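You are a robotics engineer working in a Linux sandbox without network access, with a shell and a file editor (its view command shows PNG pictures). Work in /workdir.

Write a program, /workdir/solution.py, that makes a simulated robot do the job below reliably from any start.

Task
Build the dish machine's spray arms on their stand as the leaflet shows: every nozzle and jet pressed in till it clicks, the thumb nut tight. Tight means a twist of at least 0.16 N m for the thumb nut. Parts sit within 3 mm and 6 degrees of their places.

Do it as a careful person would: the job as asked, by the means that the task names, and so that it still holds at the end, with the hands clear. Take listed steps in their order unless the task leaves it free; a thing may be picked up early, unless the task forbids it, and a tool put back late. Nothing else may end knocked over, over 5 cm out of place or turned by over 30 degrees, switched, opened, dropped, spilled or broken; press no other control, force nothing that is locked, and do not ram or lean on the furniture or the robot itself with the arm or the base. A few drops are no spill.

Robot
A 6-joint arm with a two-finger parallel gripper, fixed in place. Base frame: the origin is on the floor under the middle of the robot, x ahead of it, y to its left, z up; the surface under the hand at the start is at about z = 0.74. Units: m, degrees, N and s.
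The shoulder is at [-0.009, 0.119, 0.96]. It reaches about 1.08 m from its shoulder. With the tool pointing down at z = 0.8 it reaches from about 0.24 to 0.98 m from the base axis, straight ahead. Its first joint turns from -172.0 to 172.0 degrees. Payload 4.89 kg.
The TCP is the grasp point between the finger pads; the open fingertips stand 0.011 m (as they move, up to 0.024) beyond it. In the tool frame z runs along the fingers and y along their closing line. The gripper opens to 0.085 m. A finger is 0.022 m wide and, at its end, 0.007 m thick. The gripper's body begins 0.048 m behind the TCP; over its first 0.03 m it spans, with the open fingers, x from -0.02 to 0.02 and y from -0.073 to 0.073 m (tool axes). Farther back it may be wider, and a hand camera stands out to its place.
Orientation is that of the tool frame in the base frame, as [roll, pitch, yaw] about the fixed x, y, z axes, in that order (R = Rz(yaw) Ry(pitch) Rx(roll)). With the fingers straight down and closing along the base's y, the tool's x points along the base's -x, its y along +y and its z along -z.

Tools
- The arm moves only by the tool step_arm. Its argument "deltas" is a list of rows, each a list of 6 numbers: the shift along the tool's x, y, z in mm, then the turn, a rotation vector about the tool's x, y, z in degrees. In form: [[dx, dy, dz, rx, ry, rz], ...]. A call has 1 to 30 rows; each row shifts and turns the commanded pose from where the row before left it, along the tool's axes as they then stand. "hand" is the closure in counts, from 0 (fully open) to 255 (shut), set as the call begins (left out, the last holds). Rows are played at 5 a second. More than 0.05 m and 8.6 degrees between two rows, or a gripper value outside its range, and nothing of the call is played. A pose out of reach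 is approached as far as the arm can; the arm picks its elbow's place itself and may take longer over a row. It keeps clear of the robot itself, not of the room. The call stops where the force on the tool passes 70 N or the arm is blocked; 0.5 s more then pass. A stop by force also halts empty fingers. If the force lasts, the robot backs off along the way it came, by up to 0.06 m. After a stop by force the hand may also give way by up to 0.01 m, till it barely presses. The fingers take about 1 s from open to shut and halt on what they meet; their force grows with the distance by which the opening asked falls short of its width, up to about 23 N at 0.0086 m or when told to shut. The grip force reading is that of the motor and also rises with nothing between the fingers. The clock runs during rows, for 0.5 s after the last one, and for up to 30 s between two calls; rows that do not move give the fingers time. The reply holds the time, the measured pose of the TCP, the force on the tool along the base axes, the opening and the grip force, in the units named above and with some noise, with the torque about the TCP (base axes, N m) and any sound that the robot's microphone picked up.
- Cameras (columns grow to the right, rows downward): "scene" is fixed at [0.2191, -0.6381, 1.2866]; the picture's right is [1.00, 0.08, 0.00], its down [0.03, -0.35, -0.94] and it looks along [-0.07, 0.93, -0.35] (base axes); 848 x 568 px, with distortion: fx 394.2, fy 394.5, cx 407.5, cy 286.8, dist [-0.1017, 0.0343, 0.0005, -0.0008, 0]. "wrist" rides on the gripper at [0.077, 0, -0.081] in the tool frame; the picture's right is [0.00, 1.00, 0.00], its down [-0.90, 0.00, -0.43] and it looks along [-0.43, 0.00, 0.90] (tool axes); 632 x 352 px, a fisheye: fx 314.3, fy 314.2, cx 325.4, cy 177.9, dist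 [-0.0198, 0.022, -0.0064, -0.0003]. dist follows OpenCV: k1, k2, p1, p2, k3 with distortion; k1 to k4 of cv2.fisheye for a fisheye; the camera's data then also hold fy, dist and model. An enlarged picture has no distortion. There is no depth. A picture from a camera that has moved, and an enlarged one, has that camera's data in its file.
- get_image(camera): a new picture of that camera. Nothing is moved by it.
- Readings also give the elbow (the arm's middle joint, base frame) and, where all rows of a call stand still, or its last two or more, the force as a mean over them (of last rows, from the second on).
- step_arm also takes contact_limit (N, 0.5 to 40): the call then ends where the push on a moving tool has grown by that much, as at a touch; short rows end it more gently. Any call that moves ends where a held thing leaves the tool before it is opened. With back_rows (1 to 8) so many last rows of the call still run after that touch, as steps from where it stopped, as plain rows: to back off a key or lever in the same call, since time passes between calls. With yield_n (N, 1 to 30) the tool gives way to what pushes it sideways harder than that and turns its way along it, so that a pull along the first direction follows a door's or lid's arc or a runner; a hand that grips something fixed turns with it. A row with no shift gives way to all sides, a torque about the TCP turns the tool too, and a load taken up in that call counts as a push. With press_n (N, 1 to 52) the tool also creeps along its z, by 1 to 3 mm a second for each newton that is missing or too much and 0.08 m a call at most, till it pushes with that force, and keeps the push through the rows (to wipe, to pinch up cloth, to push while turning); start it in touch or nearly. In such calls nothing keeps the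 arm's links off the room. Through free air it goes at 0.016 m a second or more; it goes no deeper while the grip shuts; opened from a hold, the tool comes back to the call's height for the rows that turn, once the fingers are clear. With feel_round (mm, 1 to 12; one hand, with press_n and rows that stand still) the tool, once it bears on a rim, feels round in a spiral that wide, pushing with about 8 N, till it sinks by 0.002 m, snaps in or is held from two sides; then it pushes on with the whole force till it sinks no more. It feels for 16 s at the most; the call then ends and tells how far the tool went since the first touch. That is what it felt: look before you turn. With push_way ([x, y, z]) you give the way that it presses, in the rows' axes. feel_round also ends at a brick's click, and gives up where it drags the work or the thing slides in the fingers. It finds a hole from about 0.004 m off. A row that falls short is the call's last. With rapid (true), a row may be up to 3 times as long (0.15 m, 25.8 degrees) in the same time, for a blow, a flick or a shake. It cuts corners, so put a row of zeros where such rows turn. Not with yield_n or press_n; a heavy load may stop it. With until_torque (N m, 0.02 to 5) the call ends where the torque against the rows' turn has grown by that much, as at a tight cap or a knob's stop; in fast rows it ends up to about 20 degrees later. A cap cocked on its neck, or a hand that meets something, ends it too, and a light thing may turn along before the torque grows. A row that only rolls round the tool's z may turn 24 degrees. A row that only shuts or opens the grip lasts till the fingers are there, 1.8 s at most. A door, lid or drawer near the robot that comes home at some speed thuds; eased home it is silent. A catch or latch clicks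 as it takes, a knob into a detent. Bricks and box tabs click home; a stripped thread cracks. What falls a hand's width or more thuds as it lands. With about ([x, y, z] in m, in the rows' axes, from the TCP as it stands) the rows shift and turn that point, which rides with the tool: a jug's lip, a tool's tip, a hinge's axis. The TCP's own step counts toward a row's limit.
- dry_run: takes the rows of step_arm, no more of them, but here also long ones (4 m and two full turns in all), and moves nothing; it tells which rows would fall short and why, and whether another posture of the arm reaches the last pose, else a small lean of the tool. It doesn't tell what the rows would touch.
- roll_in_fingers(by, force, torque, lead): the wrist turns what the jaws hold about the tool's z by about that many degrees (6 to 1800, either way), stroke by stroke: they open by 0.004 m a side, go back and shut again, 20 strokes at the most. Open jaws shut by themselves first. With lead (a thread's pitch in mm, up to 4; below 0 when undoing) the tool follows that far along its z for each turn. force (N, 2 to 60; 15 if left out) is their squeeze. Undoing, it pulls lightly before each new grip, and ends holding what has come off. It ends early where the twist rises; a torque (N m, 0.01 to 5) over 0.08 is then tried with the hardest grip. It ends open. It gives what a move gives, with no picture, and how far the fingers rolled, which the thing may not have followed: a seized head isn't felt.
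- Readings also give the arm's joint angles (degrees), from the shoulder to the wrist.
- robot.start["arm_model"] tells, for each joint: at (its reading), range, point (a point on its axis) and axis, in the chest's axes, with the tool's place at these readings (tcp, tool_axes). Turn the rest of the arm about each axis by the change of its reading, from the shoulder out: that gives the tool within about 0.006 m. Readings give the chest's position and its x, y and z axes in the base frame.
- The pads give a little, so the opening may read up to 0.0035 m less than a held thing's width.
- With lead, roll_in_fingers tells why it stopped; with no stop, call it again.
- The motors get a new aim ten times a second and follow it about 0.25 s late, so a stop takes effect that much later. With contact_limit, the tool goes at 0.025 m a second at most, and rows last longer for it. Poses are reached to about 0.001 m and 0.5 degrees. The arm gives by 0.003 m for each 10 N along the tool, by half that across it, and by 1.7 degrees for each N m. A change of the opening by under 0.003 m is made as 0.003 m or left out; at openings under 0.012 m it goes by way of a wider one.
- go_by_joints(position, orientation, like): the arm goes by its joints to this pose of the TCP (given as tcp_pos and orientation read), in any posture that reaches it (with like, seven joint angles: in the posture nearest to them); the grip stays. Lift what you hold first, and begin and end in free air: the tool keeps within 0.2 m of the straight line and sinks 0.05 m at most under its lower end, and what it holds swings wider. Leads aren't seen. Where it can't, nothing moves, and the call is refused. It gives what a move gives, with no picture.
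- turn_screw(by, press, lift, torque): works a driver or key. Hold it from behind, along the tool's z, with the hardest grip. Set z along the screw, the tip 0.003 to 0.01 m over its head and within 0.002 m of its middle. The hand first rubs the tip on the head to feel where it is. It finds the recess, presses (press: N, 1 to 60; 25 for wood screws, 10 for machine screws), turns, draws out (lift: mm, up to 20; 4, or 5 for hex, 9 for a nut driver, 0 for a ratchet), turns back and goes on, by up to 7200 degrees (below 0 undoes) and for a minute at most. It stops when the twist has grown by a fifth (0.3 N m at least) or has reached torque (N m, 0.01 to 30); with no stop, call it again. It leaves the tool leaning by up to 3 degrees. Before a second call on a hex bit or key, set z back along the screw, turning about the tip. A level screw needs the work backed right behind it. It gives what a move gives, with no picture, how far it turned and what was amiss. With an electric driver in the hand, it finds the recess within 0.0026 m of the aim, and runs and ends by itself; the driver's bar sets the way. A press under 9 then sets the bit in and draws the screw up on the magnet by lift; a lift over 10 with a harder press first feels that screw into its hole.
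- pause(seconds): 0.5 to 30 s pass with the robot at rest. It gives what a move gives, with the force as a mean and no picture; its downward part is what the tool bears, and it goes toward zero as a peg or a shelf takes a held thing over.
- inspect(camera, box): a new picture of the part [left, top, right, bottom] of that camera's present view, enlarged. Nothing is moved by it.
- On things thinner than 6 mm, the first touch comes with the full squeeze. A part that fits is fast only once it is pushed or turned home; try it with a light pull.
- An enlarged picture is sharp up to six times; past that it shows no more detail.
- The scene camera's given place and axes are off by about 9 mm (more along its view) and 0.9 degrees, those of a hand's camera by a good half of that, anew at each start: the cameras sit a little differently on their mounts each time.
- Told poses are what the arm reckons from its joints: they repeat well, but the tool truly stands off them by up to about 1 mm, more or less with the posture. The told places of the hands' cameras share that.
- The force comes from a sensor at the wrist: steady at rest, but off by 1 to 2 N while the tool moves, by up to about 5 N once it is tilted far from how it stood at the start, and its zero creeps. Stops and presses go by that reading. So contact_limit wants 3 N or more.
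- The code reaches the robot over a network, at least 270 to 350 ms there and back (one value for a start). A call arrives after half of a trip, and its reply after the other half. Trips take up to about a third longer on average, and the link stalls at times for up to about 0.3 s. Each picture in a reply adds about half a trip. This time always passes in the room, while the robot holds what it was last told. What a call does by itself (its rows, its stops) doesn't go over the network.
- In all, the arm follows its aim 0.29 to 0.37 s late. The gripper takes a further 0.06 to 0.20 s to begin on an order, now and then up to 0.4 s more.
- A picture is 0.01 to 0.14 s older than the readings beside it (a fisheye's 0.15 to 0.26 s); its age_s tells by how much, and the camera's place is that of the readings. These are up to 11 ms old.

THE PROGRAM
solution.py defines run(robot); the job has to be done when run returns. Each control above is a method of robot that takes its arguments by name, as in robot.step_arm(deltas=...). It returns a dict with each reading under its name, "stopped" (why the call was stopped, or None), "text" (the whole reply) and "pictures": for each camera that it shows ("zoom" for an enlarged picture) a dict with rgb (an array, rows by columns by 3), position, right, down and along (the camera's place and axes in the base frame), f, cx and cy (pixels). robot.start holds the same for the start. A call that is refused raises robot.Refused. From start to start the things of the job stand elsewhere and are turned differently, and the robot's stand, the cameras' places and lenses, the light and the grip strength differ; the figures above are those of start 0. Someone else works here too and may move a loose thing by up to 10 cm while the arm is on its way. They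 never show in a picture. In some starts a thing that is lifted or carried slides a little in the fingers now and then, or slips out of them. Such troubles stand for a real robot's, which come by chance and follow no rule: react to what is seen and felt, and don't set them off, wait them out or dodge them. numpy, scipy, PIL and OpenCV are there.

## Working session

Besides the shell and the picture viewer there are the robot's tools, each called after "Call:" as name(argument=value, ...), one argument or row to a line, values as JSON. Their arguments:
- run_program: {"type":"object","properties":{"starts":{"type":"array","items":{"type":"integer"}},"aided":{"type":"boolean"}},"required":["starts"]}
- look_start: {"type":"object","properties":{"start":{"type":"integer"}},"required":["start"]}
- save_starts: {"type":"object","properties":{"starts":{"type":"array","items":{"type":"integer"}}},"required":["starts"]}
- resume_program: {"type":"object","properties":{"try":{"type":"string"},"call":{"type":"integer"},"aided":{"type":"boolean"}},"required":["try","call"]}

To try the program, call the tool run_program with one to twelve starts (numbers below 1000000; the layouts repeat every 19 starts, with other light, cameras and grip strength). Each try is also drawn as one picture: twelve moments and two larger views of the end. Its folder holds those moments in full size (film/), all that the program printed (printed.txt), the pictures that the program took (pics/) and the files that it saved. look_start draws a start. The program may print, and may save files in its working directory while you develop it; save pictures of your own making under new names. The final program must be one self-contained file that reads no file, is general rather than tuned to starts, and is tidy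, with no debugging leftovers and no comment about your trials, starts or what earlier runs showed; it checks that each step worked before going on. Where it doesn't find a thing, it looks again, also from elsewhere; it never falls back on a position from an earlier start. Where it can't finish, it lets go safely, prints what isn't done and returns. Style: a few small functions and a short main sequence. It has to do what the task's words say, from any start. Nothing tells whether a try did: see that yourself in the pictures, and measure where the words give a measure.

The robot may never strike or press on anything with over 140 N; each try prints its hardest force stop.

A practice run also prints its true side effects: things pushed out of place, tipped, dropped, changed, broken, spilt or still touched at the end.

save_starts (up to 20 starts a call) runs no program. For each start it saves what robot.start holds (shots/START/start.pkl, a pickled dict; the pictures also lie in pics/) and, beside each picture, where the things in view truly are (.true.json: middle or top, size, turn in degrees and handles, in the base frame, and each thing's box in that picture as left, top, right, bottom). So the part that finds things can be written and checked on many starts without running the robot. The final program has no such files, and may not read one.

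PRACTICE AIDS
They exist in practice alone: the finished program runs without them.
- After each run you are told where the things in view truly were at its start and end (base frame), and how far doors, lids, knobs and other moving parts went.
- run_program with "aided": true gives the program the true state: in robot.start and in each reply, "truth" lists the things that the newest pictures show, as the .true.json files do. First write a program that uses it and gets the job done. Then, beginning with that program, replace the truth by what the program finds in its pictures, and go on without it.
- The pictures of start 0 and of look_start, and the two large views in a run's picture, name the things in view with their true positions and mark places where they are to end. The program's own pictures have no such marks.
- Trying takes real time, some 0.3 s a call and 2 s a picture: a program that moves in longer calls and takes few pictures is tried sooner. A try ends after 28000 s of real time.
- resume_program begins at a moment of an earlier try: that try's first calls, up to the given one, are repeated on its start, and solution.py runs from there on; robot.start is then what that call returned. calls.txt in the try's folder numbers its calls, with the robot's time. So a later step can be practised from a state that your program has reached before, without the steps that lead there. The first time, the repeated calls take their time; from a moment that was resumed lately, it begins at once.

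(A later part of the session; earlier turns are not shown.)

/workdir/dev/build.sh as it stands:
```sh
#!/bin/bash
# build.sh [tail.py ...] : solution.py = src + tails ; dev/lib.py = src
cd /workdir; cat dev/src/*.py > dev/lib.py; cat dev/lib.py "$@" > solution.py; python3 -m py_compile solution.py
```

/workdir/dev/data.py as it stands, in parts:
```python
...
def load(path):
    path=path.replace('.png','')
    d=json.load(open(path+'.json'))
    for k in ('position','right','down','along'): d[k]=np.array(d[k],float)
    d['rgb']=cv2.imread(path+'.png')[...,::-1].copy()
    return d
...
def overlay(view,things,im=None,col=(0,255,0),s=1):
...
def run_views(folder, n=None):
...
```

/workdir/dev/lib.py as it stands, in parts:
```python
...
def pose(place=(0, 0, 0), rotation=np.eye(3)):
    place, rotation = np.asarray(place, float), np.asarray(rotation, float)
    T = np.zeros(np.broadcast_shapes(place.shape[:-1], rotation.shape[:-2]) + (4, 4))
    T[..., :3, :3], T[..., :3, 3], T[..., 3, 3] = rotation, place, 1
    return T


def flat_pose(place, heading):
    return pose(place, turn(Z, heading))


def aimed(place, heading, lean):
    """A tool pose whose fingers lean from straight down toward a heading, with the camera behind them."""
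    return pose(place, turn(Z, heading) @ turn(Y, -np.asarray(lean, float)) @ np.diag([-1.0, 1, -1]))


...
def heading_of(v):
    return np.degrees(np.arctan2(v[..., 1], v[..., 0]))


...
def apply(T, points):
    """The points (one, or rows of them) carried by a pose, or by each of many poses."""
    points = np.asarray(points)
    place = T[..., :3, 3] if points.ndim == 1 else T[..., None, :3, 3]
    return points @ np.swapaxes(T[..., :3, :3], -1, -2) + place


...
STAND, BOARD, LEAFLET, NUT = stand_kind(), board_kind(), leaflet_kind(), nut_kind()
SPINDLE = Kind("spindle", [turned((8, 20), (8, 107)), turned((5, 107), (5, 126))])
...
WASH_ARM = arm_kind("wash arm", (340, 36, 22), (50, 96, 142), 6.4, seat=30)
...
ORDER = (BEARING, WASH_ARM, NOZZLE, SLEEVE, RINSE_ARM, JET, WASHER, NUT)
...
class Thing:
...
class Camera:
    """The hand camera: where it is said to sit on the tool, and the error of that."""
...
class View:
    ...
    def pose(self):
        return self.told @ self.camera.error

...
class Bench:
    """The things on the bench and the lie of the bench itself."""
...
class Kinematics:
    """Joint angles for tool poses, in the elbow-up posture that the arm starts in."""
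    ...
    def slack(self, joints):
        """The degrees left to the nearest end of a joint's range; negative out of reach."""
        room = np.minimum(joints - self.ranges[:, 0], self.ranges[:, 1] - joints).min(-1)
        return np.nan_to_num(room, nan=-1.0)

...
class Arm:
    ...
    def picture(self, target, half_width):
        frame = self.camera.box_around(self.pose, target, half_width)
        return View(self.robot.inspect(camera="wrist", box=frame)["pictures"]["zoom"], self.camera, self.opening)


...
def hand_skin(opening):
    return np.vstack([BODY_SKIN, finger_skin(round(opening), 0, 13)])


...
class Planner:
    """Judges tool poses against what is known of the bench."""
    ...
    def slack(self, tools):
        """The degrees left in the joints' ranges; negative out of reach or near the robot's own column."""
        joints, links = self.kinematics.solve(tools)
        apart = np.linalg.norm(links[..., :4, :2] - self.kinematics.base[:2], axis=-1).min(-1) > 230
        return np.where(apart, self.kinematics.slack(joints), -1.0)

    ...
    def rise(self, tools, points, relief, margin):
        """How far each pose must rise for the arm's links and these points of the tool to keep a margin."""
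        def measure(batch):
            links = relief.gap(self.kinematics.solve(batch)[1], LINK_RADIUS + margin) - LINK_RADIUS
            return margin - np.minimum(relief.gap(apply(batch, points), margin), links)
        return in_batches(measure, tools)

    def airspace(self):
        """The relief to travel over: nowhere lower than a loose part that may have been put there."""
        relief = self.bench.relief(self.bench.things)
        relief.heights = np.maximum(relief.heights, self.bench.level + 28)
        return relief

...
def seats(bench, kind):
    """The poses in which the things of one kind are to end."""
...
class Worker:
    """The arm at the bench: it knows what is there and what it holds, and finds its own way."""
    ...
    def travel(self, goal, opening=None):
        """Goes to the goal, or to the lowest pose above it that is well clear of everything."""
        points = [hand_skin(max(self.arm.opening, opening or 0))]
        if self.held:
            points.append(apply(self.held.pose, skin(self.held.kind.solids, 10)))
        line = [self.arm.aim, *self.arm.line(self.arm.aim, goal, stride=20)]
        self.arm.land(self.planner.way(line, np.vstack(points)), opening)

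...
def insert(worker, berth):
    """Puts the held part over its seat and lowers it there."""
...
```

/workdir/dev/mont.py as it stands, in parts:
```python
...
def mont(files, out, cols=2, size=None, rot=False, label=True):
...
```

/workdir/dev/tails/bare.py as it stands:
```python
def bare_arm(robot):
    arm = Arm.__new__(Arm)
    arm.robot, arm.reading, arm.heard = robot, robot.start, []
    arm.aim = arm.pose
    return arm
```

```bash
cd /workdir && cat dev/tails/log.py dev/tails/trace.py dev/tails/bare.py dev/tails/probe.py dev/data.py dev/cmp.py dev/t_grip.py; ls runs runs/016_start0 | head -80
```

```text
import pickle, time, re
np.set_printoptions(precision=1, suppress=True, linewidth=200)
_call = Arm.call
CALLS = [0]
VERBOSE = [False]


def _logged(self, control, **a):
    before = self.aim
    r = _call(self, control, **a)
    CALLS[0] += 1
    rd = self.reading
    if VERBOSE[0] or (r and 'as much as was asked' not in r):
        opts = {k: v for k, v in a.items() if k != "deltas"}
        print(f"  [{CALLS[0]}] {control} n{len(a.get('deltas', []))} {opts} pos {self.pose[:3, 3]} F {np.array(rd['wrist_force'])} T {np.round(rd['torque'], 2).tolist()} w {self.opening:.1f} stop {r}")
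    extra = [l for l in rd["text"].split("\n") if not re.match(r"(clock|tcp_pos|orientation|wrist_force|torque|gripper_|joint angles|elbow|chest)", l)]
    if extra and (VERBOSE[0] or any("heard" in l and "snap" not in l for l in extra)):
        print("     text:", " | ".join(extra)[:400])
    return r


Arm.call = _logged
_picture = Arm.picture


def _pic(self, *a):
    v = _picture(self, *a)
    CALLS[0] += 1
    v.name = CALLS[0]
    return v


Arm.picture = _pic


def show(name, view, things):
    s = 1
    im = view.rgb[..., ::-1].copy()
    for t in things:
        if t.kind.tint:
            for u, v in outline(view, t.kind, t.pose, 6)[1]:
                cv2.circle(im, (int(u * 16), int(v * 16)), 14, (0, 255, 0), -1, cv2.LINE_AA, 4)
        for m in t.kind.marks:
            for u, v in trace(view, t.pose, m, 6)[1]:
                if abs(u) < 2000 and abs(v) < 2000:
                    cv2.circle(im, (int(u * 16), int(v * 16)), 14, (255, 0, 255), -1, cv2.LINE_AA, 4)
    cv2.imwrite(f"o_{CALLS[0]:03d}_{name}.png", im)


def rv(T):
    return Rotation.from_matrix(T[:3, :3]).as_rotvec(degrees=True)


def _wrap(name, before=None, after=None):
    f = globals()[name]

    def g(*a, **k):
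        if before:
            print(f"[{CALLS[0]}] {name}", before(*a, **k))
        r = f(*a, **k)
        if after:
            s = after(r, *a, **k)
            if s is not None:
                print(f"[{CALLS[0]}] {name} ->", s)
        return r
    globals()[name] = g


def _th(t):
    return f"{t.kind.name} {t.middle} tilt {angle_between(t.axis, Z):.0f} q{t.quality:.2f}"


def _tool(T):
    return f"lean {lean_of(T):.0f}{'T' if T[2, 0] > 0 else 'U'}"


def _held(w):
    h = w.held
    return f"mid {h.middle} slant {np.degrees(np.arctan2(h.axis[0], -h.axis[2])):.1f} skew {np.degrees(h.axis[1]):.1f} q{h.quality:.2f} w{w.arm.opening:.1f}"


def _dump(w, name):
    b = w.bench
    pickle.dump((w.arm.camera.error, w.arm.camera.gain, b.top, b.ground, [(x.kind.name, x.pose) for x in b.things]), open(name, "wb"))


def _inhand(r, w):
    show("hand", r, [Thing(w.held.kind, r.tool @ w.held.pose)])
    return _held(w)


def _again(r, w, t, v):
    return _th(t)


def _survey(r, w):
    _dump(w, "bench.pkl")
    e = w.arm.camera.error
    return f"stand {w.bench.stand[:3, 3]} cam {e[:3, 3]} {rv(e)} counts {[len(w.bench.of(k)) for k in (BOARD, LEAFLET, *ORDER)]} cpu {time.process_time():.0f}"


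_wrap("survey", after=_survey)
_wrap("sweep", before=lambda w, *a: "")
_wrap("examine", after=lambda r, w, t: _th(t))
_wrap("set_aside", before=lambda w, t, v: (_dump(w, f"b{CALLS[0]}.pkl"), t.kind.name)[1])
_wrap("take", before=lambda w, t, b, g, v: f"{_tool(g.tool)} cost {g.cost:.1f} room {g.opening - t.kind.width:.0f} cover {pad_cover(t.kind, (inverse(g.tool) @ t.pose)[None])[0]}")
_wrap("measure_again", after=_again)
_wrap("measure_in_hand", before=None, after=_inhand)
_wrap("seat_shift", after=lambda r, *a: r)
_wrap("work_in", after=lambda r, w, tool, e: f"{r} {_tool(tool)} off {w.arm.pose[:3, 3] - tool[:3, 3]} enough {e:.1f} F {np.array(w.arm.reading['wrist_force'])}")
_wrap("height_over_seat", after=lambda r, w, k, s: f"{k.name} {r if r is None else round(r, 1)}")
_wrap("press_home", after=lambda r, w, *a: f"{w.arm.heard}")
_wrap("install", after=lambda r, w, k, s: f"DONE {k.name} t {w.arm.reading['clock']:.0f} cpu {time.process_time():.0f}")
_push = Arm.push


def _pushed(self, force, poses=None, **o):
    p = self.pose
    _push(self, force, poses, **o)
    extra = [l for l in self.reading["text"].split("\n") if not re.match(r"(clock|tcp_pos|orientation|wrist_force|torque|gripper_|joint|elbow|chest|mean force)", l)]
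    print(f"[{CALLS[0]}]   push {force} {o} moved {self.pose[:3, 3] - p[:3, 3]} z {self.pose[2, 3]:.1f} F {np.array(self.reading['wrist_force'])} {' '.join(extra)[:200]}")


Arm.push = _pushed


def bare_arm(robot):
    arm = Arm.__new__(Arm)
    arm.robot, arm.reading, arm.heard = robot, robot.start, []
    arm.aim = arm.pose
    return arm


def run(robot):
    arm = bare_arm(robot)
    base = arm.pose
    print(base[:3, 3], base[:3, 2] * 10, list(robot.start))
    rows = []
    for dy in np.arange(-2, 3.1, 0.8):
        line = ""
        for dx in np.arange(-2, 2.1, 1.0):
            top = shifted(base, [dx, dy, 0])
            arm.follow([shifted(arm.aim, 6 * Z), shifted(top, 3 * Z), top, top])
            arm.aim = between(top, arm.pose, 0.5)
            arm.descend(shifted(top, -12 * Z), 3.5)
            d = arm.pose[:3, 3] - base[:3, 3]
            line += f" ({d[0]:4.1f},{d[1]:4.1f}):{d[2]:5.1f}"
        print(line, arm.opening)
import sys, json, glob, pickle, cv2, numpy as np
sys.path.insert(0,'/workdir/dev')
import lib
from lib import *
from mont import mont
def load(path):
    path=path.replace('.png','')
    d=json.load(open(path+'.json'))
    for k in ('position','right','down','along'): d[k]=np.array(d[k],float)
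    d['rgb']=cv2.imread(path+'.png')[...,::-1].copy()
    return d
def start_of(n): return pickle.load(open(f'/workdir/shots/{n}/start.pkl','rb'))
def tool_of(s): return pose(np.array(s['tcp_pos'])*1000, Rotation.from_euler('xyz',s['orientation'],degrees=True).as_matrix())
def survey(n):
    s=start_of(n); cam=Camera(s,tool_of(s))
    files=[f for r in ('009','010','011','012') for f in sorted(glob.glob(f'/workdir/runs/{r}_start{n}/pics/*zoom.png'))]
    return [View(load(f),cam,85.0) for f in files]
def truth(n):
    out=[]
    for c in ('scene','wrist'):
        for t in json.load(open(f'/workdir/shots/{n}/pics/000_{c}.true.json'))['things']:
            if not any(t['name']==o['name'] and t['centre']==o['centre'] for o in out): out.append(t)
    return out
def overlay(view,things,im=None,col=(0,255,0),s=1):
    if im is None: im=cv2.resize(view.rgb[...,::-1],None,fx=s,fy=s,interpolation=cv2.INTER_CUBIC)
    for t in things:
        for solid in t.solids:
            px=(view.project(solid)+0.5)*s-0.5
            if np.abs(px).max()>5000: continue
            cv2.polylines(im,[cv2.convexHull(np.round(px*16).astype(np.int32))],True,col,1,cv2.LINE_AA,4)
        for m in t.kind.marks:
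            px=(view.project(apply(t.pose,m))+0.5)*s-0.5
            if np.abs(px).max()>5000: continue
            cv2.polylines(im,[np.round(px*16).astype(np.int32)],True,(255,0,255),1,cv2.LINE_AA,4)
    return im
def run_views(folder, n=None):
    n=int(folder.split('start')[-1].strip('/')) if n is None else n
    pic=load(f'{folder}/pics/000_wrist') 
    s=start_of(n%19)
    cam=Camera(s,tool_of(s))
    files=sorted(glob.glob(f'{folder}/pics/*zoom.png'))
    vs=[View(load(f),cam,85.0) for f in files]
    for v,f in zip(vs,files): v.name=f.split('/')[-1][:3]
    return vs
def rv(T): return np.round(Rotation.from_matrix(T[:3,:3]).as_rotvec(degrees=True),2)
KINDS={k.name:k for k in (STAND,SPINDLE,BOARD,LEAFLET,*ORDER)}
def run_pics(folder):
    """views of a run by call number, with that run's calibration"""
    vs=run_views(folder)
    calls=[int(l.split()[0]) for l in open(folder+'/calls.txt') if 'inspect' in l]
    try:
        e,g,top,ground,th=pickle.load(open(folder+'/bench.pkl','rb'))
        vs[0].camera.error,vs[0].camera.gain=e,g
    except FileNotFoundError: th=[]
    return dict(zip(calls,vs)),[Thing(KINDS[a],b) for a,b in th]
def dots(im,view,pts,col=(0,255,0),s=1):
    for u,v in (view.project(pts)+0.5)*s-0.5:
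        if abs(u)<3000 and abs(v)<3000: cv2.circle(im,(int(u*16),int(v*16)),12,col,-1,cv2.LINE_AA,4)
import sys; sys.path.insert(0,'/workdir/dev')
from data import *
def compare(n, things, verbose=True):
    s=''; used=set(); errs=[]
    for t in truth(n%19):
        k=KINDS[t['name']]; c=np.array(t['centre'])*1000
        cand=[(np.linalg.norm(apply(x.pose,Z*k.height/2)-c),i) for i,x in enumerate(things) if x.kind is k]
        if not cand or min(cand)[0]>12: s+=f' MISS {k.name} {c};'; continue
        d,i=min(cand); used.add(i); x=things[i]; errs.append(apply(x.pose,Z*k.height/2)-c)
        tilt=angle_between(x.axis,Z)
        if d>3 or abs(tilt-t['tilt'])>10: s+=f' {k.name} {c} d{np.round(errs[-1],1)} tilt {tilt:.0f}/{t["tilt"]} q{x.quality:.2f};'
    for i,x in enumerate(things):
        if i not in used and x.kind in ORDER: s+=f' FALSE {x.kind.name} {np.round(x.middle)} q{x.quality:.2f};'
    errs=np.array(errs)
    return s+f' | mean {np.round(errs.mean(0),1)} sd {np.round(errs.std(0),1)}'
if __name__=='__main__':
    for f in sys.argv[1:]:
        n=int(f.split('start')[-1].split('/')[0])
        e,g,top,ground,th=pickle.load(open(f,'rb'))
        print(f,compare(n,[Thing(KINDS[a],b) for a,b in th]))
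import sys,time; sys.path.insert(0,'/workdir/dev')
from data import *
def bench_from(f):
    e,g,top,ground,th=pickle.load(open(f,'rb'))
    things=[Thing(KINDS[a],b) for a,b in th]
    b=Bench(things[0]); b.top,b.ground,b.things=top,ground,things
    return b
def describe(thing,g,berth):
    held=inverse(g.tool)@thing.pose
    c,P,short=berth.best(held); t=P@inverse(held)
    return f'cost {g.cost:.1f} open {g.opening-thing.kind.width:.0f} lean {lean_of(g.tool):.0f}{"T" if g.tool[2,0]>0 else "U"} cover {pad_cover(thing.kind,held[None])[0]} mid {np.round(apply(held,thing.kind.middle),0)} seat lean {lean_of(t):.0f}{"T" if t[2,0]>0 else "U"} short {short:.1f}'
if __name__=='__main__':
  for f in sys.argv[1:]:
    n=int(f.split('start')[-1].split('/')[0])
    b=bench_from(f); pl=Planner(Kinematics(start_of(n%19)),b)
    print(f)
    for kind in ORDER:
        for seat,thing in zip(seats(b,kind),b.loose(kind)):
            t0=time.time()
            gs=clear_grips(pl,b.things,thing); t1=time.time()
            berth=seat_berth(pl,b.others(thing),kind,seat)
            g=choose_grip(gs,thing,berth)
            print(f' {kind.name[:11]:11s} {np.round(thing.middle[:2])} n{len(gs)} t{t1-t0:.1f}+{time.time()-t1:.1f}', describe(thing,g,berth) if g else None)
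            thing.pose,thing.seated=seat,True
runs:
002_start1
003_start6
004_start6
005_start7
006_start7
007_start7
008_start7
009_start0
010_start1
010_start2
010_start3
010_start4
010_start5
010_start6
010_start7
010_start8
010_start9
011_start10
011_start11
011_start12
011_start13
011_start14
011_start15
011_start16
011_start17
011_start18
012_start13
012_start15
013_start13
014_start0
014_start13
014_start15
014_start7
015_start0
016_start0
017_start0
017_start11
017_start5
018_start0

runs/016_start0:
b124.pkl
b243.pkl
b255.pkl
b35.pkl
bench.pkl
calls.txt
film
film.png
o_042_hand.png
o_044_hand.png
o_060_hand.png
o_074_hand.png
o_076_hand.png
o_091_hand.png
o_093_hand.png
o_109_hand.png
o_111_hand.png
o_132_hand.png
o_145_hand.png
o_147_hand.png
o_168_hand.png
o_170_hand.png
o_189_hand.png
o_191_hand.png
o_229_hand.png
o_231_hand.png
o_250_hand.png
pics
printed.txt
solution.py
```

View /workdir/start0/pics/000_scene.png

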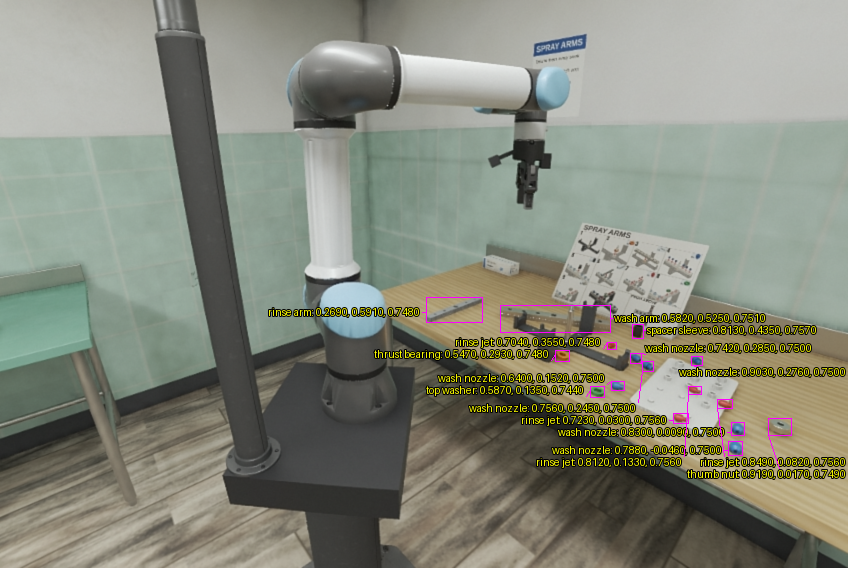

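View /workdir/v/e6.png

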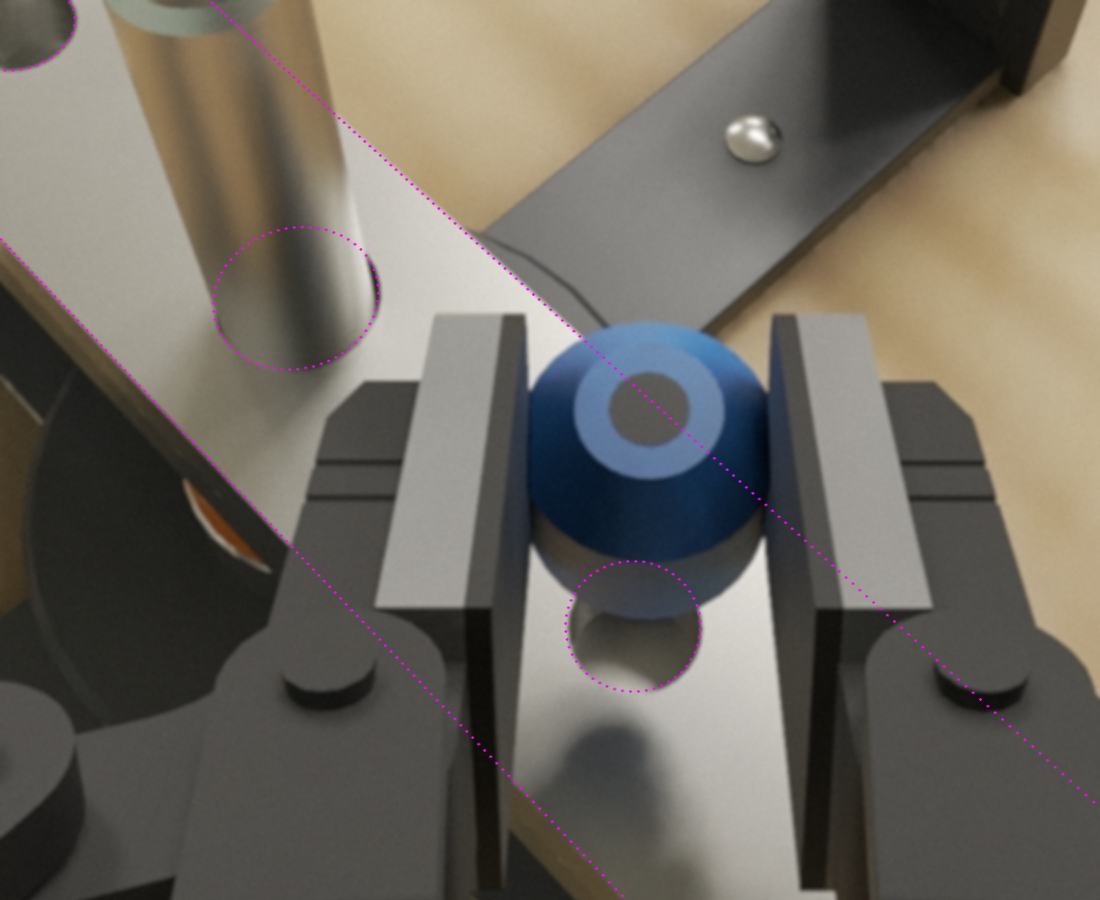

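```bash
cd /workdir && cat runs/016_start0/printed.txt | cut -c1-200; cat runs/018_start0/printed.txt; head -c 1500 shots/0/pics/000_wrist.true.json
```

```text
[17] sweep 
[33] survey -> stand [580.  368.4 739.9] cam [ -1.6   7.4 -12.5] [-0.5  0.2 -0.1] counts [1, 1, 1, 1, 6, 4, 1, 4, 0, 1] cpu 25
[35] examine -> wash nozzle [742.9 283.4 749.7] tilt 88 q0.81
[35] set_aside wash nozzle
[35] take lean 32T cost 0.2 room 10 cover 10.5
[37] measure_again -> wash nozzle [742.9 283.1 750.6] tilt 89 q0.81
[42] measure_in_hand -> mid [-3.  -0.4 19.9] slant 121.8 skew -0.1 q0.70 w20.1
[44] measure_in_hand -> mid [-3.  -0.3 19.8] slant 122.1 skew 0.0 q0.69 w20.1
the spacer sleeve is no longer there
[53] examine -> thrust bearing [547.4 292.2 745.4] tilt 8 q0.94
[53] take lean 45T cost 2.0 room 10 cover 7.5
[55] measure_again -> thrust bearing [547.2 292.9 747.5] tilt 7 q0.94
[60] measure_in_hand -> mid [-4.1 -0.6 20.7] slant 33.9 skew -0.3 q0.92 w33.7
the thrust bearing cannot be put down the way it is held
[63] height_over_seat -> thrust bearing None
[67] examine -> thrust bearing [621.  133.1 744.2] tilt 9 q0.95
[67] take lean 47T cost 2.2 room 10 cover 7.0
[69] measure_again -> thrust bearing [620.5 133.5 745.2] tilt 10 q0.95
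[74] measure_in_hand -> mid [-10.   -0.4  19.8] slant 41.3 skew 1.0 q0.92 w33.7
[76] measure_in_hand -> mid [-9.6 -0.5 19.3] slant 41.9 skew 1.4 q0.87 w33.7
[76] seat_shift -> [ 0.4 -0.1 -0. ]
[78] work_in -> True lean 42T off [-0.3  0.1  1.9] enough 5.0 F [-1.4  0.5  0.2]
[82] height_over_seat -> thrust bearing 1.5
[82] install -> DONE thrust bearing t 223 cpu 48
[84] examine -> wash arm [583.  526.1 750.9] tilt 0 q0.00
[84] take lean 30T cost 1.4 room 10 cover 19.5
[86] measure_again -> wash arm [582.8 525.8 750.9] tilt 0 q0.00
[91] measure_in_hand -> mid [10.8 -0.5 23.5] slant 29.3 skew -0.2 q0.62 w36.0
[93] measure_in_hand -> mid [10.9 -0.5 23.5] slant 30.1 skew -0.2 q0.62 w36.0
[93] seat_shift -> [ 0.3 -0.8 -0. ]
[96]   push 9 {'feel_round': 4} moved [ -0.4  -0.4 -78.9] z 795.2 F [10.3 12.7  0.2] the tool went since the first touch: [0.0001, -0.0007, -0.001]
[96] work_in -> True lean 30T off [-0.   0.1  0.5] enough 5.0 F [10.3 12.7  0.2]
[100] height_over_seat -> wash arm 0.6
[100] install -> DONE wash arm t 283 cpu 51
[102] examine -> wash nozzle [392.5 370.  749.7] tilt 92 q0.80
[102] take lean 25U cost 3.8 room 10 cover 9.5
[104] measure_again -> wash nozzle [392.4 370.1 751.4] tilt 91 q0.80
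[109] measure_in_hand -> mid [-5.2 -0.5 22.5] slant 58.7 skew 0.8 q0.78 w19.5
[111] measure_in_hand -> mid [-5.1 -0.4 23. ] slant 57.9 skew 0.2 q0.67 w19.1
[111] seat_shift -> [ 0.2 -1.9  0. ]
  [114] step_arm n6 {'press_n': 9, 'push_way': [-0.848048096156426, -0.008323610032957562, 0.5298538894086562], 'feel_round': 4} pos [545.1 422.2 818.9] F [-0.7  5.3  2.9] T [-0.07, 0.02, 0.04] w 19.1
[114]   push 9 {'feel_round': 4} moved [ 0.8  3.6 -6.1] z 818.9 F [-0.7  5.3  2.9] the tool went since the first touch: [0.0007, 0.0032, -0.0061] stopped in row 6: it sank and bears again, or is held 
[114] work_in -> True lean 58T off [0.6 3.6 2.5] enough 5.2 F [-0.7  5.3  2.9]
[118] height_over_seat -> wash nozzle 6.8
[121]   push 20 {} moved [ 0.  -0.4 -5. ] z 832.7 F [-3.5 -2.  20.9] heard: snap
[122] press_home -> ['snap']
[122] install -> DONE wash nozzle t 349 cpu 58
[124] examine -> wash nozzle [903.4 278.8 749.7] tilt 92 q0.87
[124] set_aside wash nozzle
[124] take lean 36T cost 0.1 room 10 cover 10.0
[127] measure_again -> wash nozzle [903.3 278.8 749.9] tilt 92 q0.87
[132] measure_in_hand -> mid [-1.2 -0.3 18.5] slant 126.0 skew -0.1 q0.70 w20.1
the wash nozzle cannot be put down the way it is held
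[135] height_over_seat -> wash nozzle None
[137] examine -> wash nozzle [786.4 -47.7 749.8] tilt 84 q0.89
[137] take lean 24U cost 2.9 room 10 cover 9.5
[140] measure_again -> wash nozzle [786.9 -47.7 751.7] tilt 89 q0.89
[145] measure_in_hand -> mid [-6.3 -0.3 22.3] slant 60.6 skew 0.5 q0.80 w20.1
[147] measure_in_hand -> mid [-6.1 -0.4 21.9] slant 60.4 skew 0.7 q0.78 w20.1
[147] seat_shift -> [-0.6  0.3  0. ]
  [150] step_arm n6 {'press_n': 9, 'push_way': [-0.8686315144381913, -0.007782326519959998, 0.49539754492604315], 'feel_round': 4} pos [630.8 327.4 818.8] F [ 2.5 -0.7  2.7] T [-0.04, 0.06, 0.14] w 20
[150]   push 9 {'feel_round': 4} moved [ 0.1 -2.2 -6. ] z 818.8 F [ 2.5 -0.7  2.7] the tool went since the first touch: [0.0, -0.0021, -0.0058] stopped in row 6: it sank and bears again, or is held fr
[150] work_in -> True lean 60T off [ 0.4 -2.1  2.8] enough 5.2 F [ 2.5 -0.7  2.7]
[154] height_over_seat -> wash nozzle 6.6
[157]   push 20 {} moved [ 0.2  0.1 -4.8] z 832.7 F [-0.7 -1.5 19.7] heard: snap
[158] press_home -> ['snap']
[158] install -> DONE wash nozzle t 450 cpu 71
[160] examine -> wash nozzle [828.    6.6 749.8] tilt 83 q0.80
[160] take lean 23U cost 2.8 room 10 cover 9.0
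[163] measure_again -> wash nozzle [828.8   6.9 751.6] tilt 90 q0.80
[168] measure_in_hand -> mid [-5.8 -0.4 22.7] slant 60.0 skew 1.1 q0.79 w20.1
[170] measure_in_hand -> mid [-5.4 -0.4 22.2] slant 59.5 skew 1.2 q0.73 w20.1
[170] seat_shift -> [ 0.2 -2.2  0. ]
  [173] step_arm n6 {'press_n': 9, 'push_way': [-0.8642748019537045, -0.021064289103968292, 0.5025787126733774], 'feel_round': 4} pos [516.8 444.6 819.8] F [0.4 6.8 4. ] T [-0.11, -0.02, 0.17] w 20.1 
[173]   push 9 {'feel_round': 4} moved [-0.5 -5.3 -4.7] z 819.8 F [0.4 6.8 4. ] the tool went since the first touch: [-0.0002, -0.0053, -0.0047] stopped in row 6: it sank and bears again, or is held f
[173] work_in -> True lean 59T off [ 0.4 -5.2  4. ] enough 5.2 F [0.4 6.8 4. ]
[177] height_over_seat -> wash nozzle None
the wash nozzle is not on its seat
[180] height_over_seat -> wash nozzle None
[182] examine -> wash nozzle [655.6 196.3 749.9] tilt 87 q0.79
[182] take lean 20U cost 3.7 room 10 cover 9.0
[184] measure_again -> wash nozzle [655.9 196.1 752.1] tilt 89 q0.79
[189] measure_in_hand -> mid [-7.  -0.3 19.7] slant 68.5 skew 0.7 q0.68 w19.5
[191] measure_in_hand -> mid [-7.  -0.3 19.8] slant 67.5 skew 0.5 q0.57 w19.5
[191] seat_shift -> [-0.3 -1.5  0. ]
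  [194] step_arm n6 {'press_n': 9, 'push_way': [-0.9258705848099948, -0.007912900406610301, 0.3777579200900407], 'feel_round': 4} pos [510.6 461.6 820.5] F [0.1 6.1 2.2] T [0.03, 0.05, -0.04] w 19.1 s
[194]   push 9 {'feel_round': 4} moved [-0.9  9.5 -8.7] z 820.5 F [0.1 6.1 2.2] the tool went since the first touch: [-0.001, 0.0097, -0.0086] stopped in row 6: it sank and bears again, or is held fro
  [196] step_arm n6 {'press_n': 9, 'push_way': [-0.9329535348254889, -0.0012566233677403504, 0.3599946148963017], 'feel_round': 4} pos [510.5 465.1 812. ] F [0.  6.  3.6] T [0.17, 0.07, 0.0] w 19.1 st
[196]   push 9 {'feel_round': 4} moved [-0.2  3.3 -8.2] z 812.0 F [0.  6.  3.6] the tool went since the first touch: [0.0001, 0.0018, -0.0074] stopped in row 6: it sank and bears again, or is held fro
[196] work_in -> True lean 67T off [-1.1 14.7 -1.9] enough 5.2 F [0.  6.  3.6]
[200] height_over_seat -> wash nozzle None
the wash nozzle is not on its seat
[201] sweep 
[219] height_over_seat -> wash nozzle None
[221] examine -> wash nozzle [566.9 470.5 749.8] tilt 90 q0.78
[221] take lean 23U cost 6.7 room 6 cover 9.0
[224] measure_again -> wash nozzle [566.5 470.7 752. ] tilt 91 q0.78
[229] measure_in_hand -> mid [-5.9 -0.3 20.3] slant 67.4 skew 0.5 q0.64 w20.1
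[231] measure_in_hand -> mid [-5.4 -0.3 19.6] slant 66.7 skew 0.3 q0.57 w20.1
[231] seat_shift -> [-0.2 -2.   0. ]
  [234] step_arm n6 {'press_n': 9, 'push_way': [-0.9163627295622395, -0.0055897453911616934, 0.40031000813832246], 'feel_round': 4} pos [511.9 456.3 811.3] F [0.3 5.7 3.5] T [0.11, 0.04, -0.03] w 19.1
[234]   push 9 {'feel_round': 4} moved [ -0.4   5.5 -10.6] z 811.3 F [0.3 5.7 3.5] the tool went since the first touch: [0.0002, 0.006, -0.0106] stopped in row 6: it sank and bears again, or is held f
[234] work_in -> True lean 67T off [ 0.3  6.2 -1.4] enough 5.0 F [0.3 5.7 3.5]
[238] height_over_seat -> wash nozzle None
the wash nozzle is not on its seat
[241] height_over_seat -> wash nozzle None
[243] examine -> wash nozzle [755.1 248.6 749.8] tilt 88 q0.82
[243] set_aside wash nozzle
[243] take lean 32T cost 0.1 room 10 cover 12.0
[245] measure_again -> wash nozzle [755.1 248.1 751.1] tilt 86 q0.82
[250] measure_in_hand -> mid [ 2.8 -0.3 20.3] slant 117.2 skew 0.6 q0.77 w20.1
the wash nozzle cannot be put down the way it is held
[253] height_over_seat -> wash nozzle None
[255] examine -> wash nozzle [909.4 355.6 749.7] tilt 92 q0.86
[255] set_aside wash nozzle
[255] take lean 21T cost 0.2 room 10 cover 12.0
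[257] measure_again -> wash nozzle [909.2 355.2 751.2] tilt 89 q0.86
there is no room to grip the wash nozzle
Not finished: step_arm was refused: -17 is not a number from 0 to 255.
[544.5 418.8 829.1] [-0.  -8.5 -5.3] ['stopped', 'text', 'clock', 'tcp_pos', 'orientation', 'wrist_force', 'torque', 'gripper_width', 'gripper_force', 'joint angles', 'elbow', "joints allow a turn about the tool's z of", 'chest position', 'chest axes', 'pictures', 'arm_model']
 (-2.5,-2.7): -3.9 (-0.4,-1.3): -3.9 (-0.3,-2.3): -4.0 ( 1.1,-2.1): -4.0 ( 1.8,-1.7): -3.9 19.099999999999998
 (-1.6,-0.9): -3.8 (-1.5,-1.9): -3.9 ( 0.6,-0.8): -3.9 ( 0.6,-1.7): -3.9 ( 2.3,-1.1): -4.1 19.099999999999998
 (-1.9,-0.5): -4.2 (-0.7, 0.1): -4.2 (-0.8,-0.4): -4.3 ( 1.4,-0.2): -4.1 ( 2.3,-0.5): -4.1 19.099999999999998
 (-2.0, 0.2): -4.2 (-1.0, 0.4): -4.0 ( 0.0, 0.5): -7.6 ( 0.5, 0.6): -5.8 ( 2.6, 0.4): -4.2 19.099999999999998
 (-2.4, 0.5): -4.0 (-0.3, 1.3): -4.7 (-0.5, 1.4): -7.3 ( 2.2, 0.4): -4.3 ( 1.1, 1.5): -6.4 19.099999999999998
 (-2.1, 2.1): -4.4 (-0.7, 2.2): -4.7 ( 0.5, 2.1): -6.4 ( 0.1, 1.6): -7.9 ( 2.5, 2.4): -4.5 19.099999999999998
 (-1.5, 2.6): -4.6 (-1.5, 2.6): -4.9 ( 0.3, 2.6): -4.8 ( 0.8, 3.3): -7.3 ( 1.6, 2.8): -5.2 19.5
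{"time_s": 0.0, "things": [{"name": "wash arm", "centre": [0.582, 0.525, 0.751], "size": [0.34, 0.036, 0.022], "yaw": -16.0, "tilt": 0, "foot_top_z": [0.74, 0.762], "box": [372, 79, 464, 254]}, {"name": "rinse arm", "centre": [0.269, 0.591, 0.748], "size": [0.256, 0.024, 0.016], "yaw": -135.0, "tilt": 0, "foot_top_z": [0.74, 0.756], "box": [407, -69, 516, 65]}, {"name": "thrust bearing", "centre": [0.547, 0.293, 0.748], "size": [0.034, 0.034, 0.01], "yaw": 2.0, "tilt": 11, "foot_top_z": [0.739, 0.758], "box": [271, 146, 292, 167]}, {"name": "spacer sleeve", "centre": [0.813, 0.435, 0.757], "size": [0.026, 0.026, 0.034], "yaw": 3.0, "tilt": 0, "foot_top_z": [0.74, 0.774], "box": [351, 266, 365, 287]}, {"name": "top washer", "centre": [0.587, 0.135, 0.744], "size": [0.03, 0.03, 0.009], "yaw": -27.0, "tilt": 0, "foot_top_z": [0.74, 0.749], "box": [191, 169, 208, 185]}, {"name": "wash nozzle", "centre": [0.742, 0.285, 0.75], "size": [0.02, 0.02, 0.027], "yaw": 115.0, "tilt": 90, "foot_top_z": [0.74, 0.76], "box": [277, 242, 291, 255]}, {"name": "wash nozzle", "centre": [0.788, -0.046, 0.75], "size": [0.02, 0.02, 0.027], "yaw": 56.0, "tilt": 90, "foot_top_z": [0.74, 0.76], "box": [141, 250, 153, 261]}, {"name": "wash nozzle", "centre": [0.83, 0.009, 0.75], "size": [0.02, 0.02, 0.027], "yaw": 51.0, "tilt": 90, "foot_top_z": [0.74, 0.76]}, {"name": "wash nozzle", "centre": [0.903, 0.276, 0.75], "size": [0.02, 0.02, 0.027], "yaw": -95.0, "tilt": 90, "foot_top_z": [0.74, 0.76], "box":
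```

```bash
cd /workdir && cat > dev/tails/exp2.py <<'EOF'


def run(robot):
    import pickle
    e, g, top, ground, th = pickle.load(open("/workdir/runs/016_start0/bench.pkl", "rb"))
    KINDS = {k.name: k for k in (STAND, SPINDLE, BOARD, LEAFLET, *ORDER)}
    things = [Thing(KINDS[a], b) for a, b in th]
    start = pickle.load(open("/workdir/shots/0/start.pkl", "rb"))
    w = Worker.__new__(Worker)
    arm = w.arm = bare_arm(robot)
    arm.kinematics = Kinematics(start)
    T0 = pose(np.array(start["tcp_pos"]) * 1000, Rotation.from_euler("xyz", start["orientation"], degrees=True).as_matrix())
    arm.camera = Camera(start, T0)
    arm.camera.error, arm.camera.gain = e, g
    b = w.bench = Bench(things[0])
    b.top, b.ground, b.things = top, ground, things + [Thing(WASH_ARM, seats(b, WASH_ARM)[0], True)]
    w.planner, w.held = Planner(arm.kinematics, b), None
    target = apply(seats(b, WASH_ARM)[0], np.array([96.0, 0, 22]))
    print(target)
    for lean in (-60, -40, -15, 10):
        for heading in range(-150, 151, 60):
            heading = heading + heading_of(target)
            for distance in (165, 200, 240):
                ray = aimed(target, heading, lean + 30)[:3, 2]
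                tool = aimed(target - distance * ray, heading, lean) @ pose(-arm.camera.on_tool[:3, 3])
                if w.planner.slack(tool[None])[0] > 6 and w.planner.rise(tool[None], hand_skin(85), w.planner.airspace(), 14)[0] <= 0:
                    try:
                        w.travel(tool, 85)
                        arm.picture(target, 75)
                        print(lean, round(heading), distance)
                    except Trouble as t:
                        print(t)
                    break
EOF
dev/build.sh dev/tails/log.py dev/tails/bare.py dev/tails/exp2.py; sed -n 95,104p runs/016_start0/calls.txt | cut -c1-150
```

```text
95 252.1 s step_arm
96 275.0 s step_arm
97 277.1 s step_arm
98 278.6 s step_arm
99 282.9 s step_arm
100 283.2 s inspect
101 291.2 s step_arm
102 291.5 s inspect
103 298.9 s step_arm
104 299.2 s inspect
```

Call:
resume_program(
  try="016_start0",
  call=100,
)

```text
start 0: the program ran to its end; ended at 410 s after 47 calls; force stops 0; side effects: none; picture: runs/019_start0/film.png
truly, at the start (base frame, m): wash arm middle [0.582, 0.525, 0.751], turned -16.0 degrees; rinse arm middle [0.269, 0.591, 0.748], turned -135.0 degrees; thrust bearing middle [0.547, 0.293, 0.748], turned 2.0 degrees; spacer sleeve middle [0.813, 0.435, 0.757], turned 3.0 degrees; top washer middle [0.587, 0.135, 0.744], turned -27.0 degrees; wash nozzle middle [0.742, 0.285, 0.75], turned 115.0 degrees; wash nozzle middle [0.788, -0.046, 0.75], turned 56.0 degrees; wash nozzle middle [0.83, 0.009, 0.75], turned 51.0 degrees; wash nozzle middle [0.903, 0.276, 0.75], turned -95.0 degrees; wash nozzle middle [0.64, 0.152, 0.75], turned -23.0 degrees; wash nozzle middle [0.756, 0.245, 0.75], turned -70.0 degrees; rinse jet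 middle [0.723, 0.03, 0.756], turned 62.0 degrees; rinse jet middle [0.704, 0.355, 0.748], turned -150.0 degrees; rinse jet middle [0.849, 0.082, 0.756], turned 56.0 degrees; rinse jet middle [0.812, 0.133, 0.756], turned -140.0 degrees; thumb nut middle [0.919, 0.017, 0.749], turned -94.0 degrees
truly, at the end (base frame, m): wash arm middle [0.58, 0.367, 0.781], turned -45.0 degrees; rinse arm middle [0.269, 0.591, 0.748], turned -135.0 degrees; thrust bearing middle [0.58, 0.368, 0.765], turned 57.0 degrees; spacer sleeve middle [0.813, 0.435, 0.757], turned 3.0 degrees; top washer middle [0.585, 0.13, 0.744], turned -32.0 degrees; wash nozzle middle [0.394, 0.369, 0.75], turned -110.0 degrees; wash nozzle middle [0.788, -0.046, 0.75], turned 56.0 degrees; wash nozzle middle [0.83, 0.009, 0.75], turned 51.0 degrees; wash nozzle middle [0.903, 0.276, 0.75], turned -95.0 degrees; wash nozzle middle [0.658, 0.195, 0.75], turned -113.0 degrees; wash nozzle middle [0.756, 0.245, 0.75], turned -70.0 degrees; rinse jet middle [0.723, 0.03, 0.756], turned 62.0 degrees; rinse jet middle [0.704, 0.355, 0.748], turned -150.0 degrees; rinse jet middle [0.849, 0.082, 0.756], turned 56.0 degrees; rinse jet middle [0.812, 0.133, 0.756], turned -140.0 degrees; thumb nut middle [0.919, 0.017, 0.749], turned -94.0 degrees
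[512.1 436.3 791.9]
-60 -110 240
-60 130 200
-60 190 200
-40 -110 200
-40 -50 200
-40 10 240
-40 70 165
-40 130 165
-40 190 165
-15 -110 200
-15 -50 165
-15 10 200
-15 70 165
-15 130 165
-15 190 165
10 -110 165
10 -50 165
10 10 165
10 70 200
10 130 165
10 190 240
```

```bash
cd /workdir && cat > dev/t_tri.py <<'EOF'
import sys; sys.path.insert(0,'/workdir/dev')
from data import *
np.set_printoptions(precision=2,suppress=True,linewidth=200)
e,g,top,ground,th=pickle.load(open('/workdir/runs/016_start0/bench.pkl','rb'))
vs=run_views('/workdir/runs/019_start0'); cam=vs[0].camera; cam.error,cam.gain=e,g
print(len(vs), [v.name for v in vs])
stand=th[0][1]; seat=stand@flat_pose(30*Z,0)
vs=vs[-21:]
ims=[overlay(v,[Thing(WASH_ARM,seat)]) for v in vs]
mont(ims[:12],'/workdir/v/t1.png',4,400)
EOF
python3 dev/t_tri.py; cat dev/mont.py; ls runs/019_start0/pics | head -50
```

```text
import sys, cv2, numpy as np
def mont(files, out, cols=2, size=None, rot=False, label=True):
    ims=[]
    for f in files:
        im=cv2.imread(f) if isinstance(f,str) else f
        if rot: im=im[::-1,::-1].copy()
        if size: 
            s=size/max(im.shape[:2]); im=cv2.resize(im,None,fx=s,fy=s,interpolation=cv2.INTER_AREA if s<1 else cv2.INTER_CUBIC)
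        if label and isinstance(f,str): cv2.putText(im,f.split('/')[-1][:-4],(5,15),0,0.5,(0,0,255),1)
        ims.append(im)
    h=max(i.shape[0] for i in ims); w=max(i.shape[1] for i in ims)
    rows=(len(ims)+cols-1)//cols
    M=np.zeros((rows*h,cols*w,3),np.uint8)
    for k,i in enumerate(ims): M[k//cols*h:k//cols*h+i.shape[0],k%cols*w:k%cols*w+i.shape[1]]=i
    cv2.imwrite(out,M)
if __name__=='__main__':
    mont(sys.argv[4:],sys.argv[1],int(sys.argv[2]),int(sys.argv[3]) or None)
125_zoom.json
125_zoom.png
129_zoom.json
129_zoom.png
132_zoom.json
132_zoom.png
135_zoom.json
135_zoom.png
138_zoom.json
138_zoom.png
141_zoom.json
141_zoom.png
143_zoom.json
143_zoom.png
145_zoom.json
145_zoom.png
147_zoom.json
147_zoom.png
150_zoom.json
150_zoom.png
153_zoom.json
153_zoom.png
155_zoom.json
155_zoom.png
158_zoom.json
158_zoom.png
160_zoom.json
160_zoom.png
162_zoom.json
162_zoom.png
164_zoom.json
164_zoom.png
168_zoom.json
168_zoom.png
170_zoom.json
170_zoom.png
172_zoom.json
172_zoom.png
174_zoom.json
174_zoom.png
177_zoom.json
177_zoom.png
179_zoom.json
179_zoom.pngTraceback (most recent call last):
  File "/workdir/dev/t_tri.py", line 5, in <module>
    vs=run_views('/workdir/runs/019_start0'); cam=vs[0].camera; cam.error,cam.gain=e,g
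  File "/workdir/dev/data.py", line 38, in run_views
    pic=load(f'{folder}/pics/000_wrist')
  File "/workdir/dev/data.py", line 8, in load
    d=json.load(open(path+'.json'))
                ~~~~^^^^^^^^^^^^^^
FileNotFoundError: [Errno 2] No such file or directory: '/workdir/runs/019_start0/pics/000_wrist.json'
```

View /workdir/v/t1.png

```text
The path /workdir/v/t1.png does not exist. Please provide a valid path.
```

```bash
cd /workdir && sed -i "/pic=load(f'{folder}\/pics\/000_wrist')/d" dev/data.py && python3 dev/t_tri.py
```

```text
22 ['125', '129', '132', '135', '138', '141', '143', '145', '147', '150', '153', '155', '158', '160', '162', '164', '168', '170', '172', '174', '177', '179']
```

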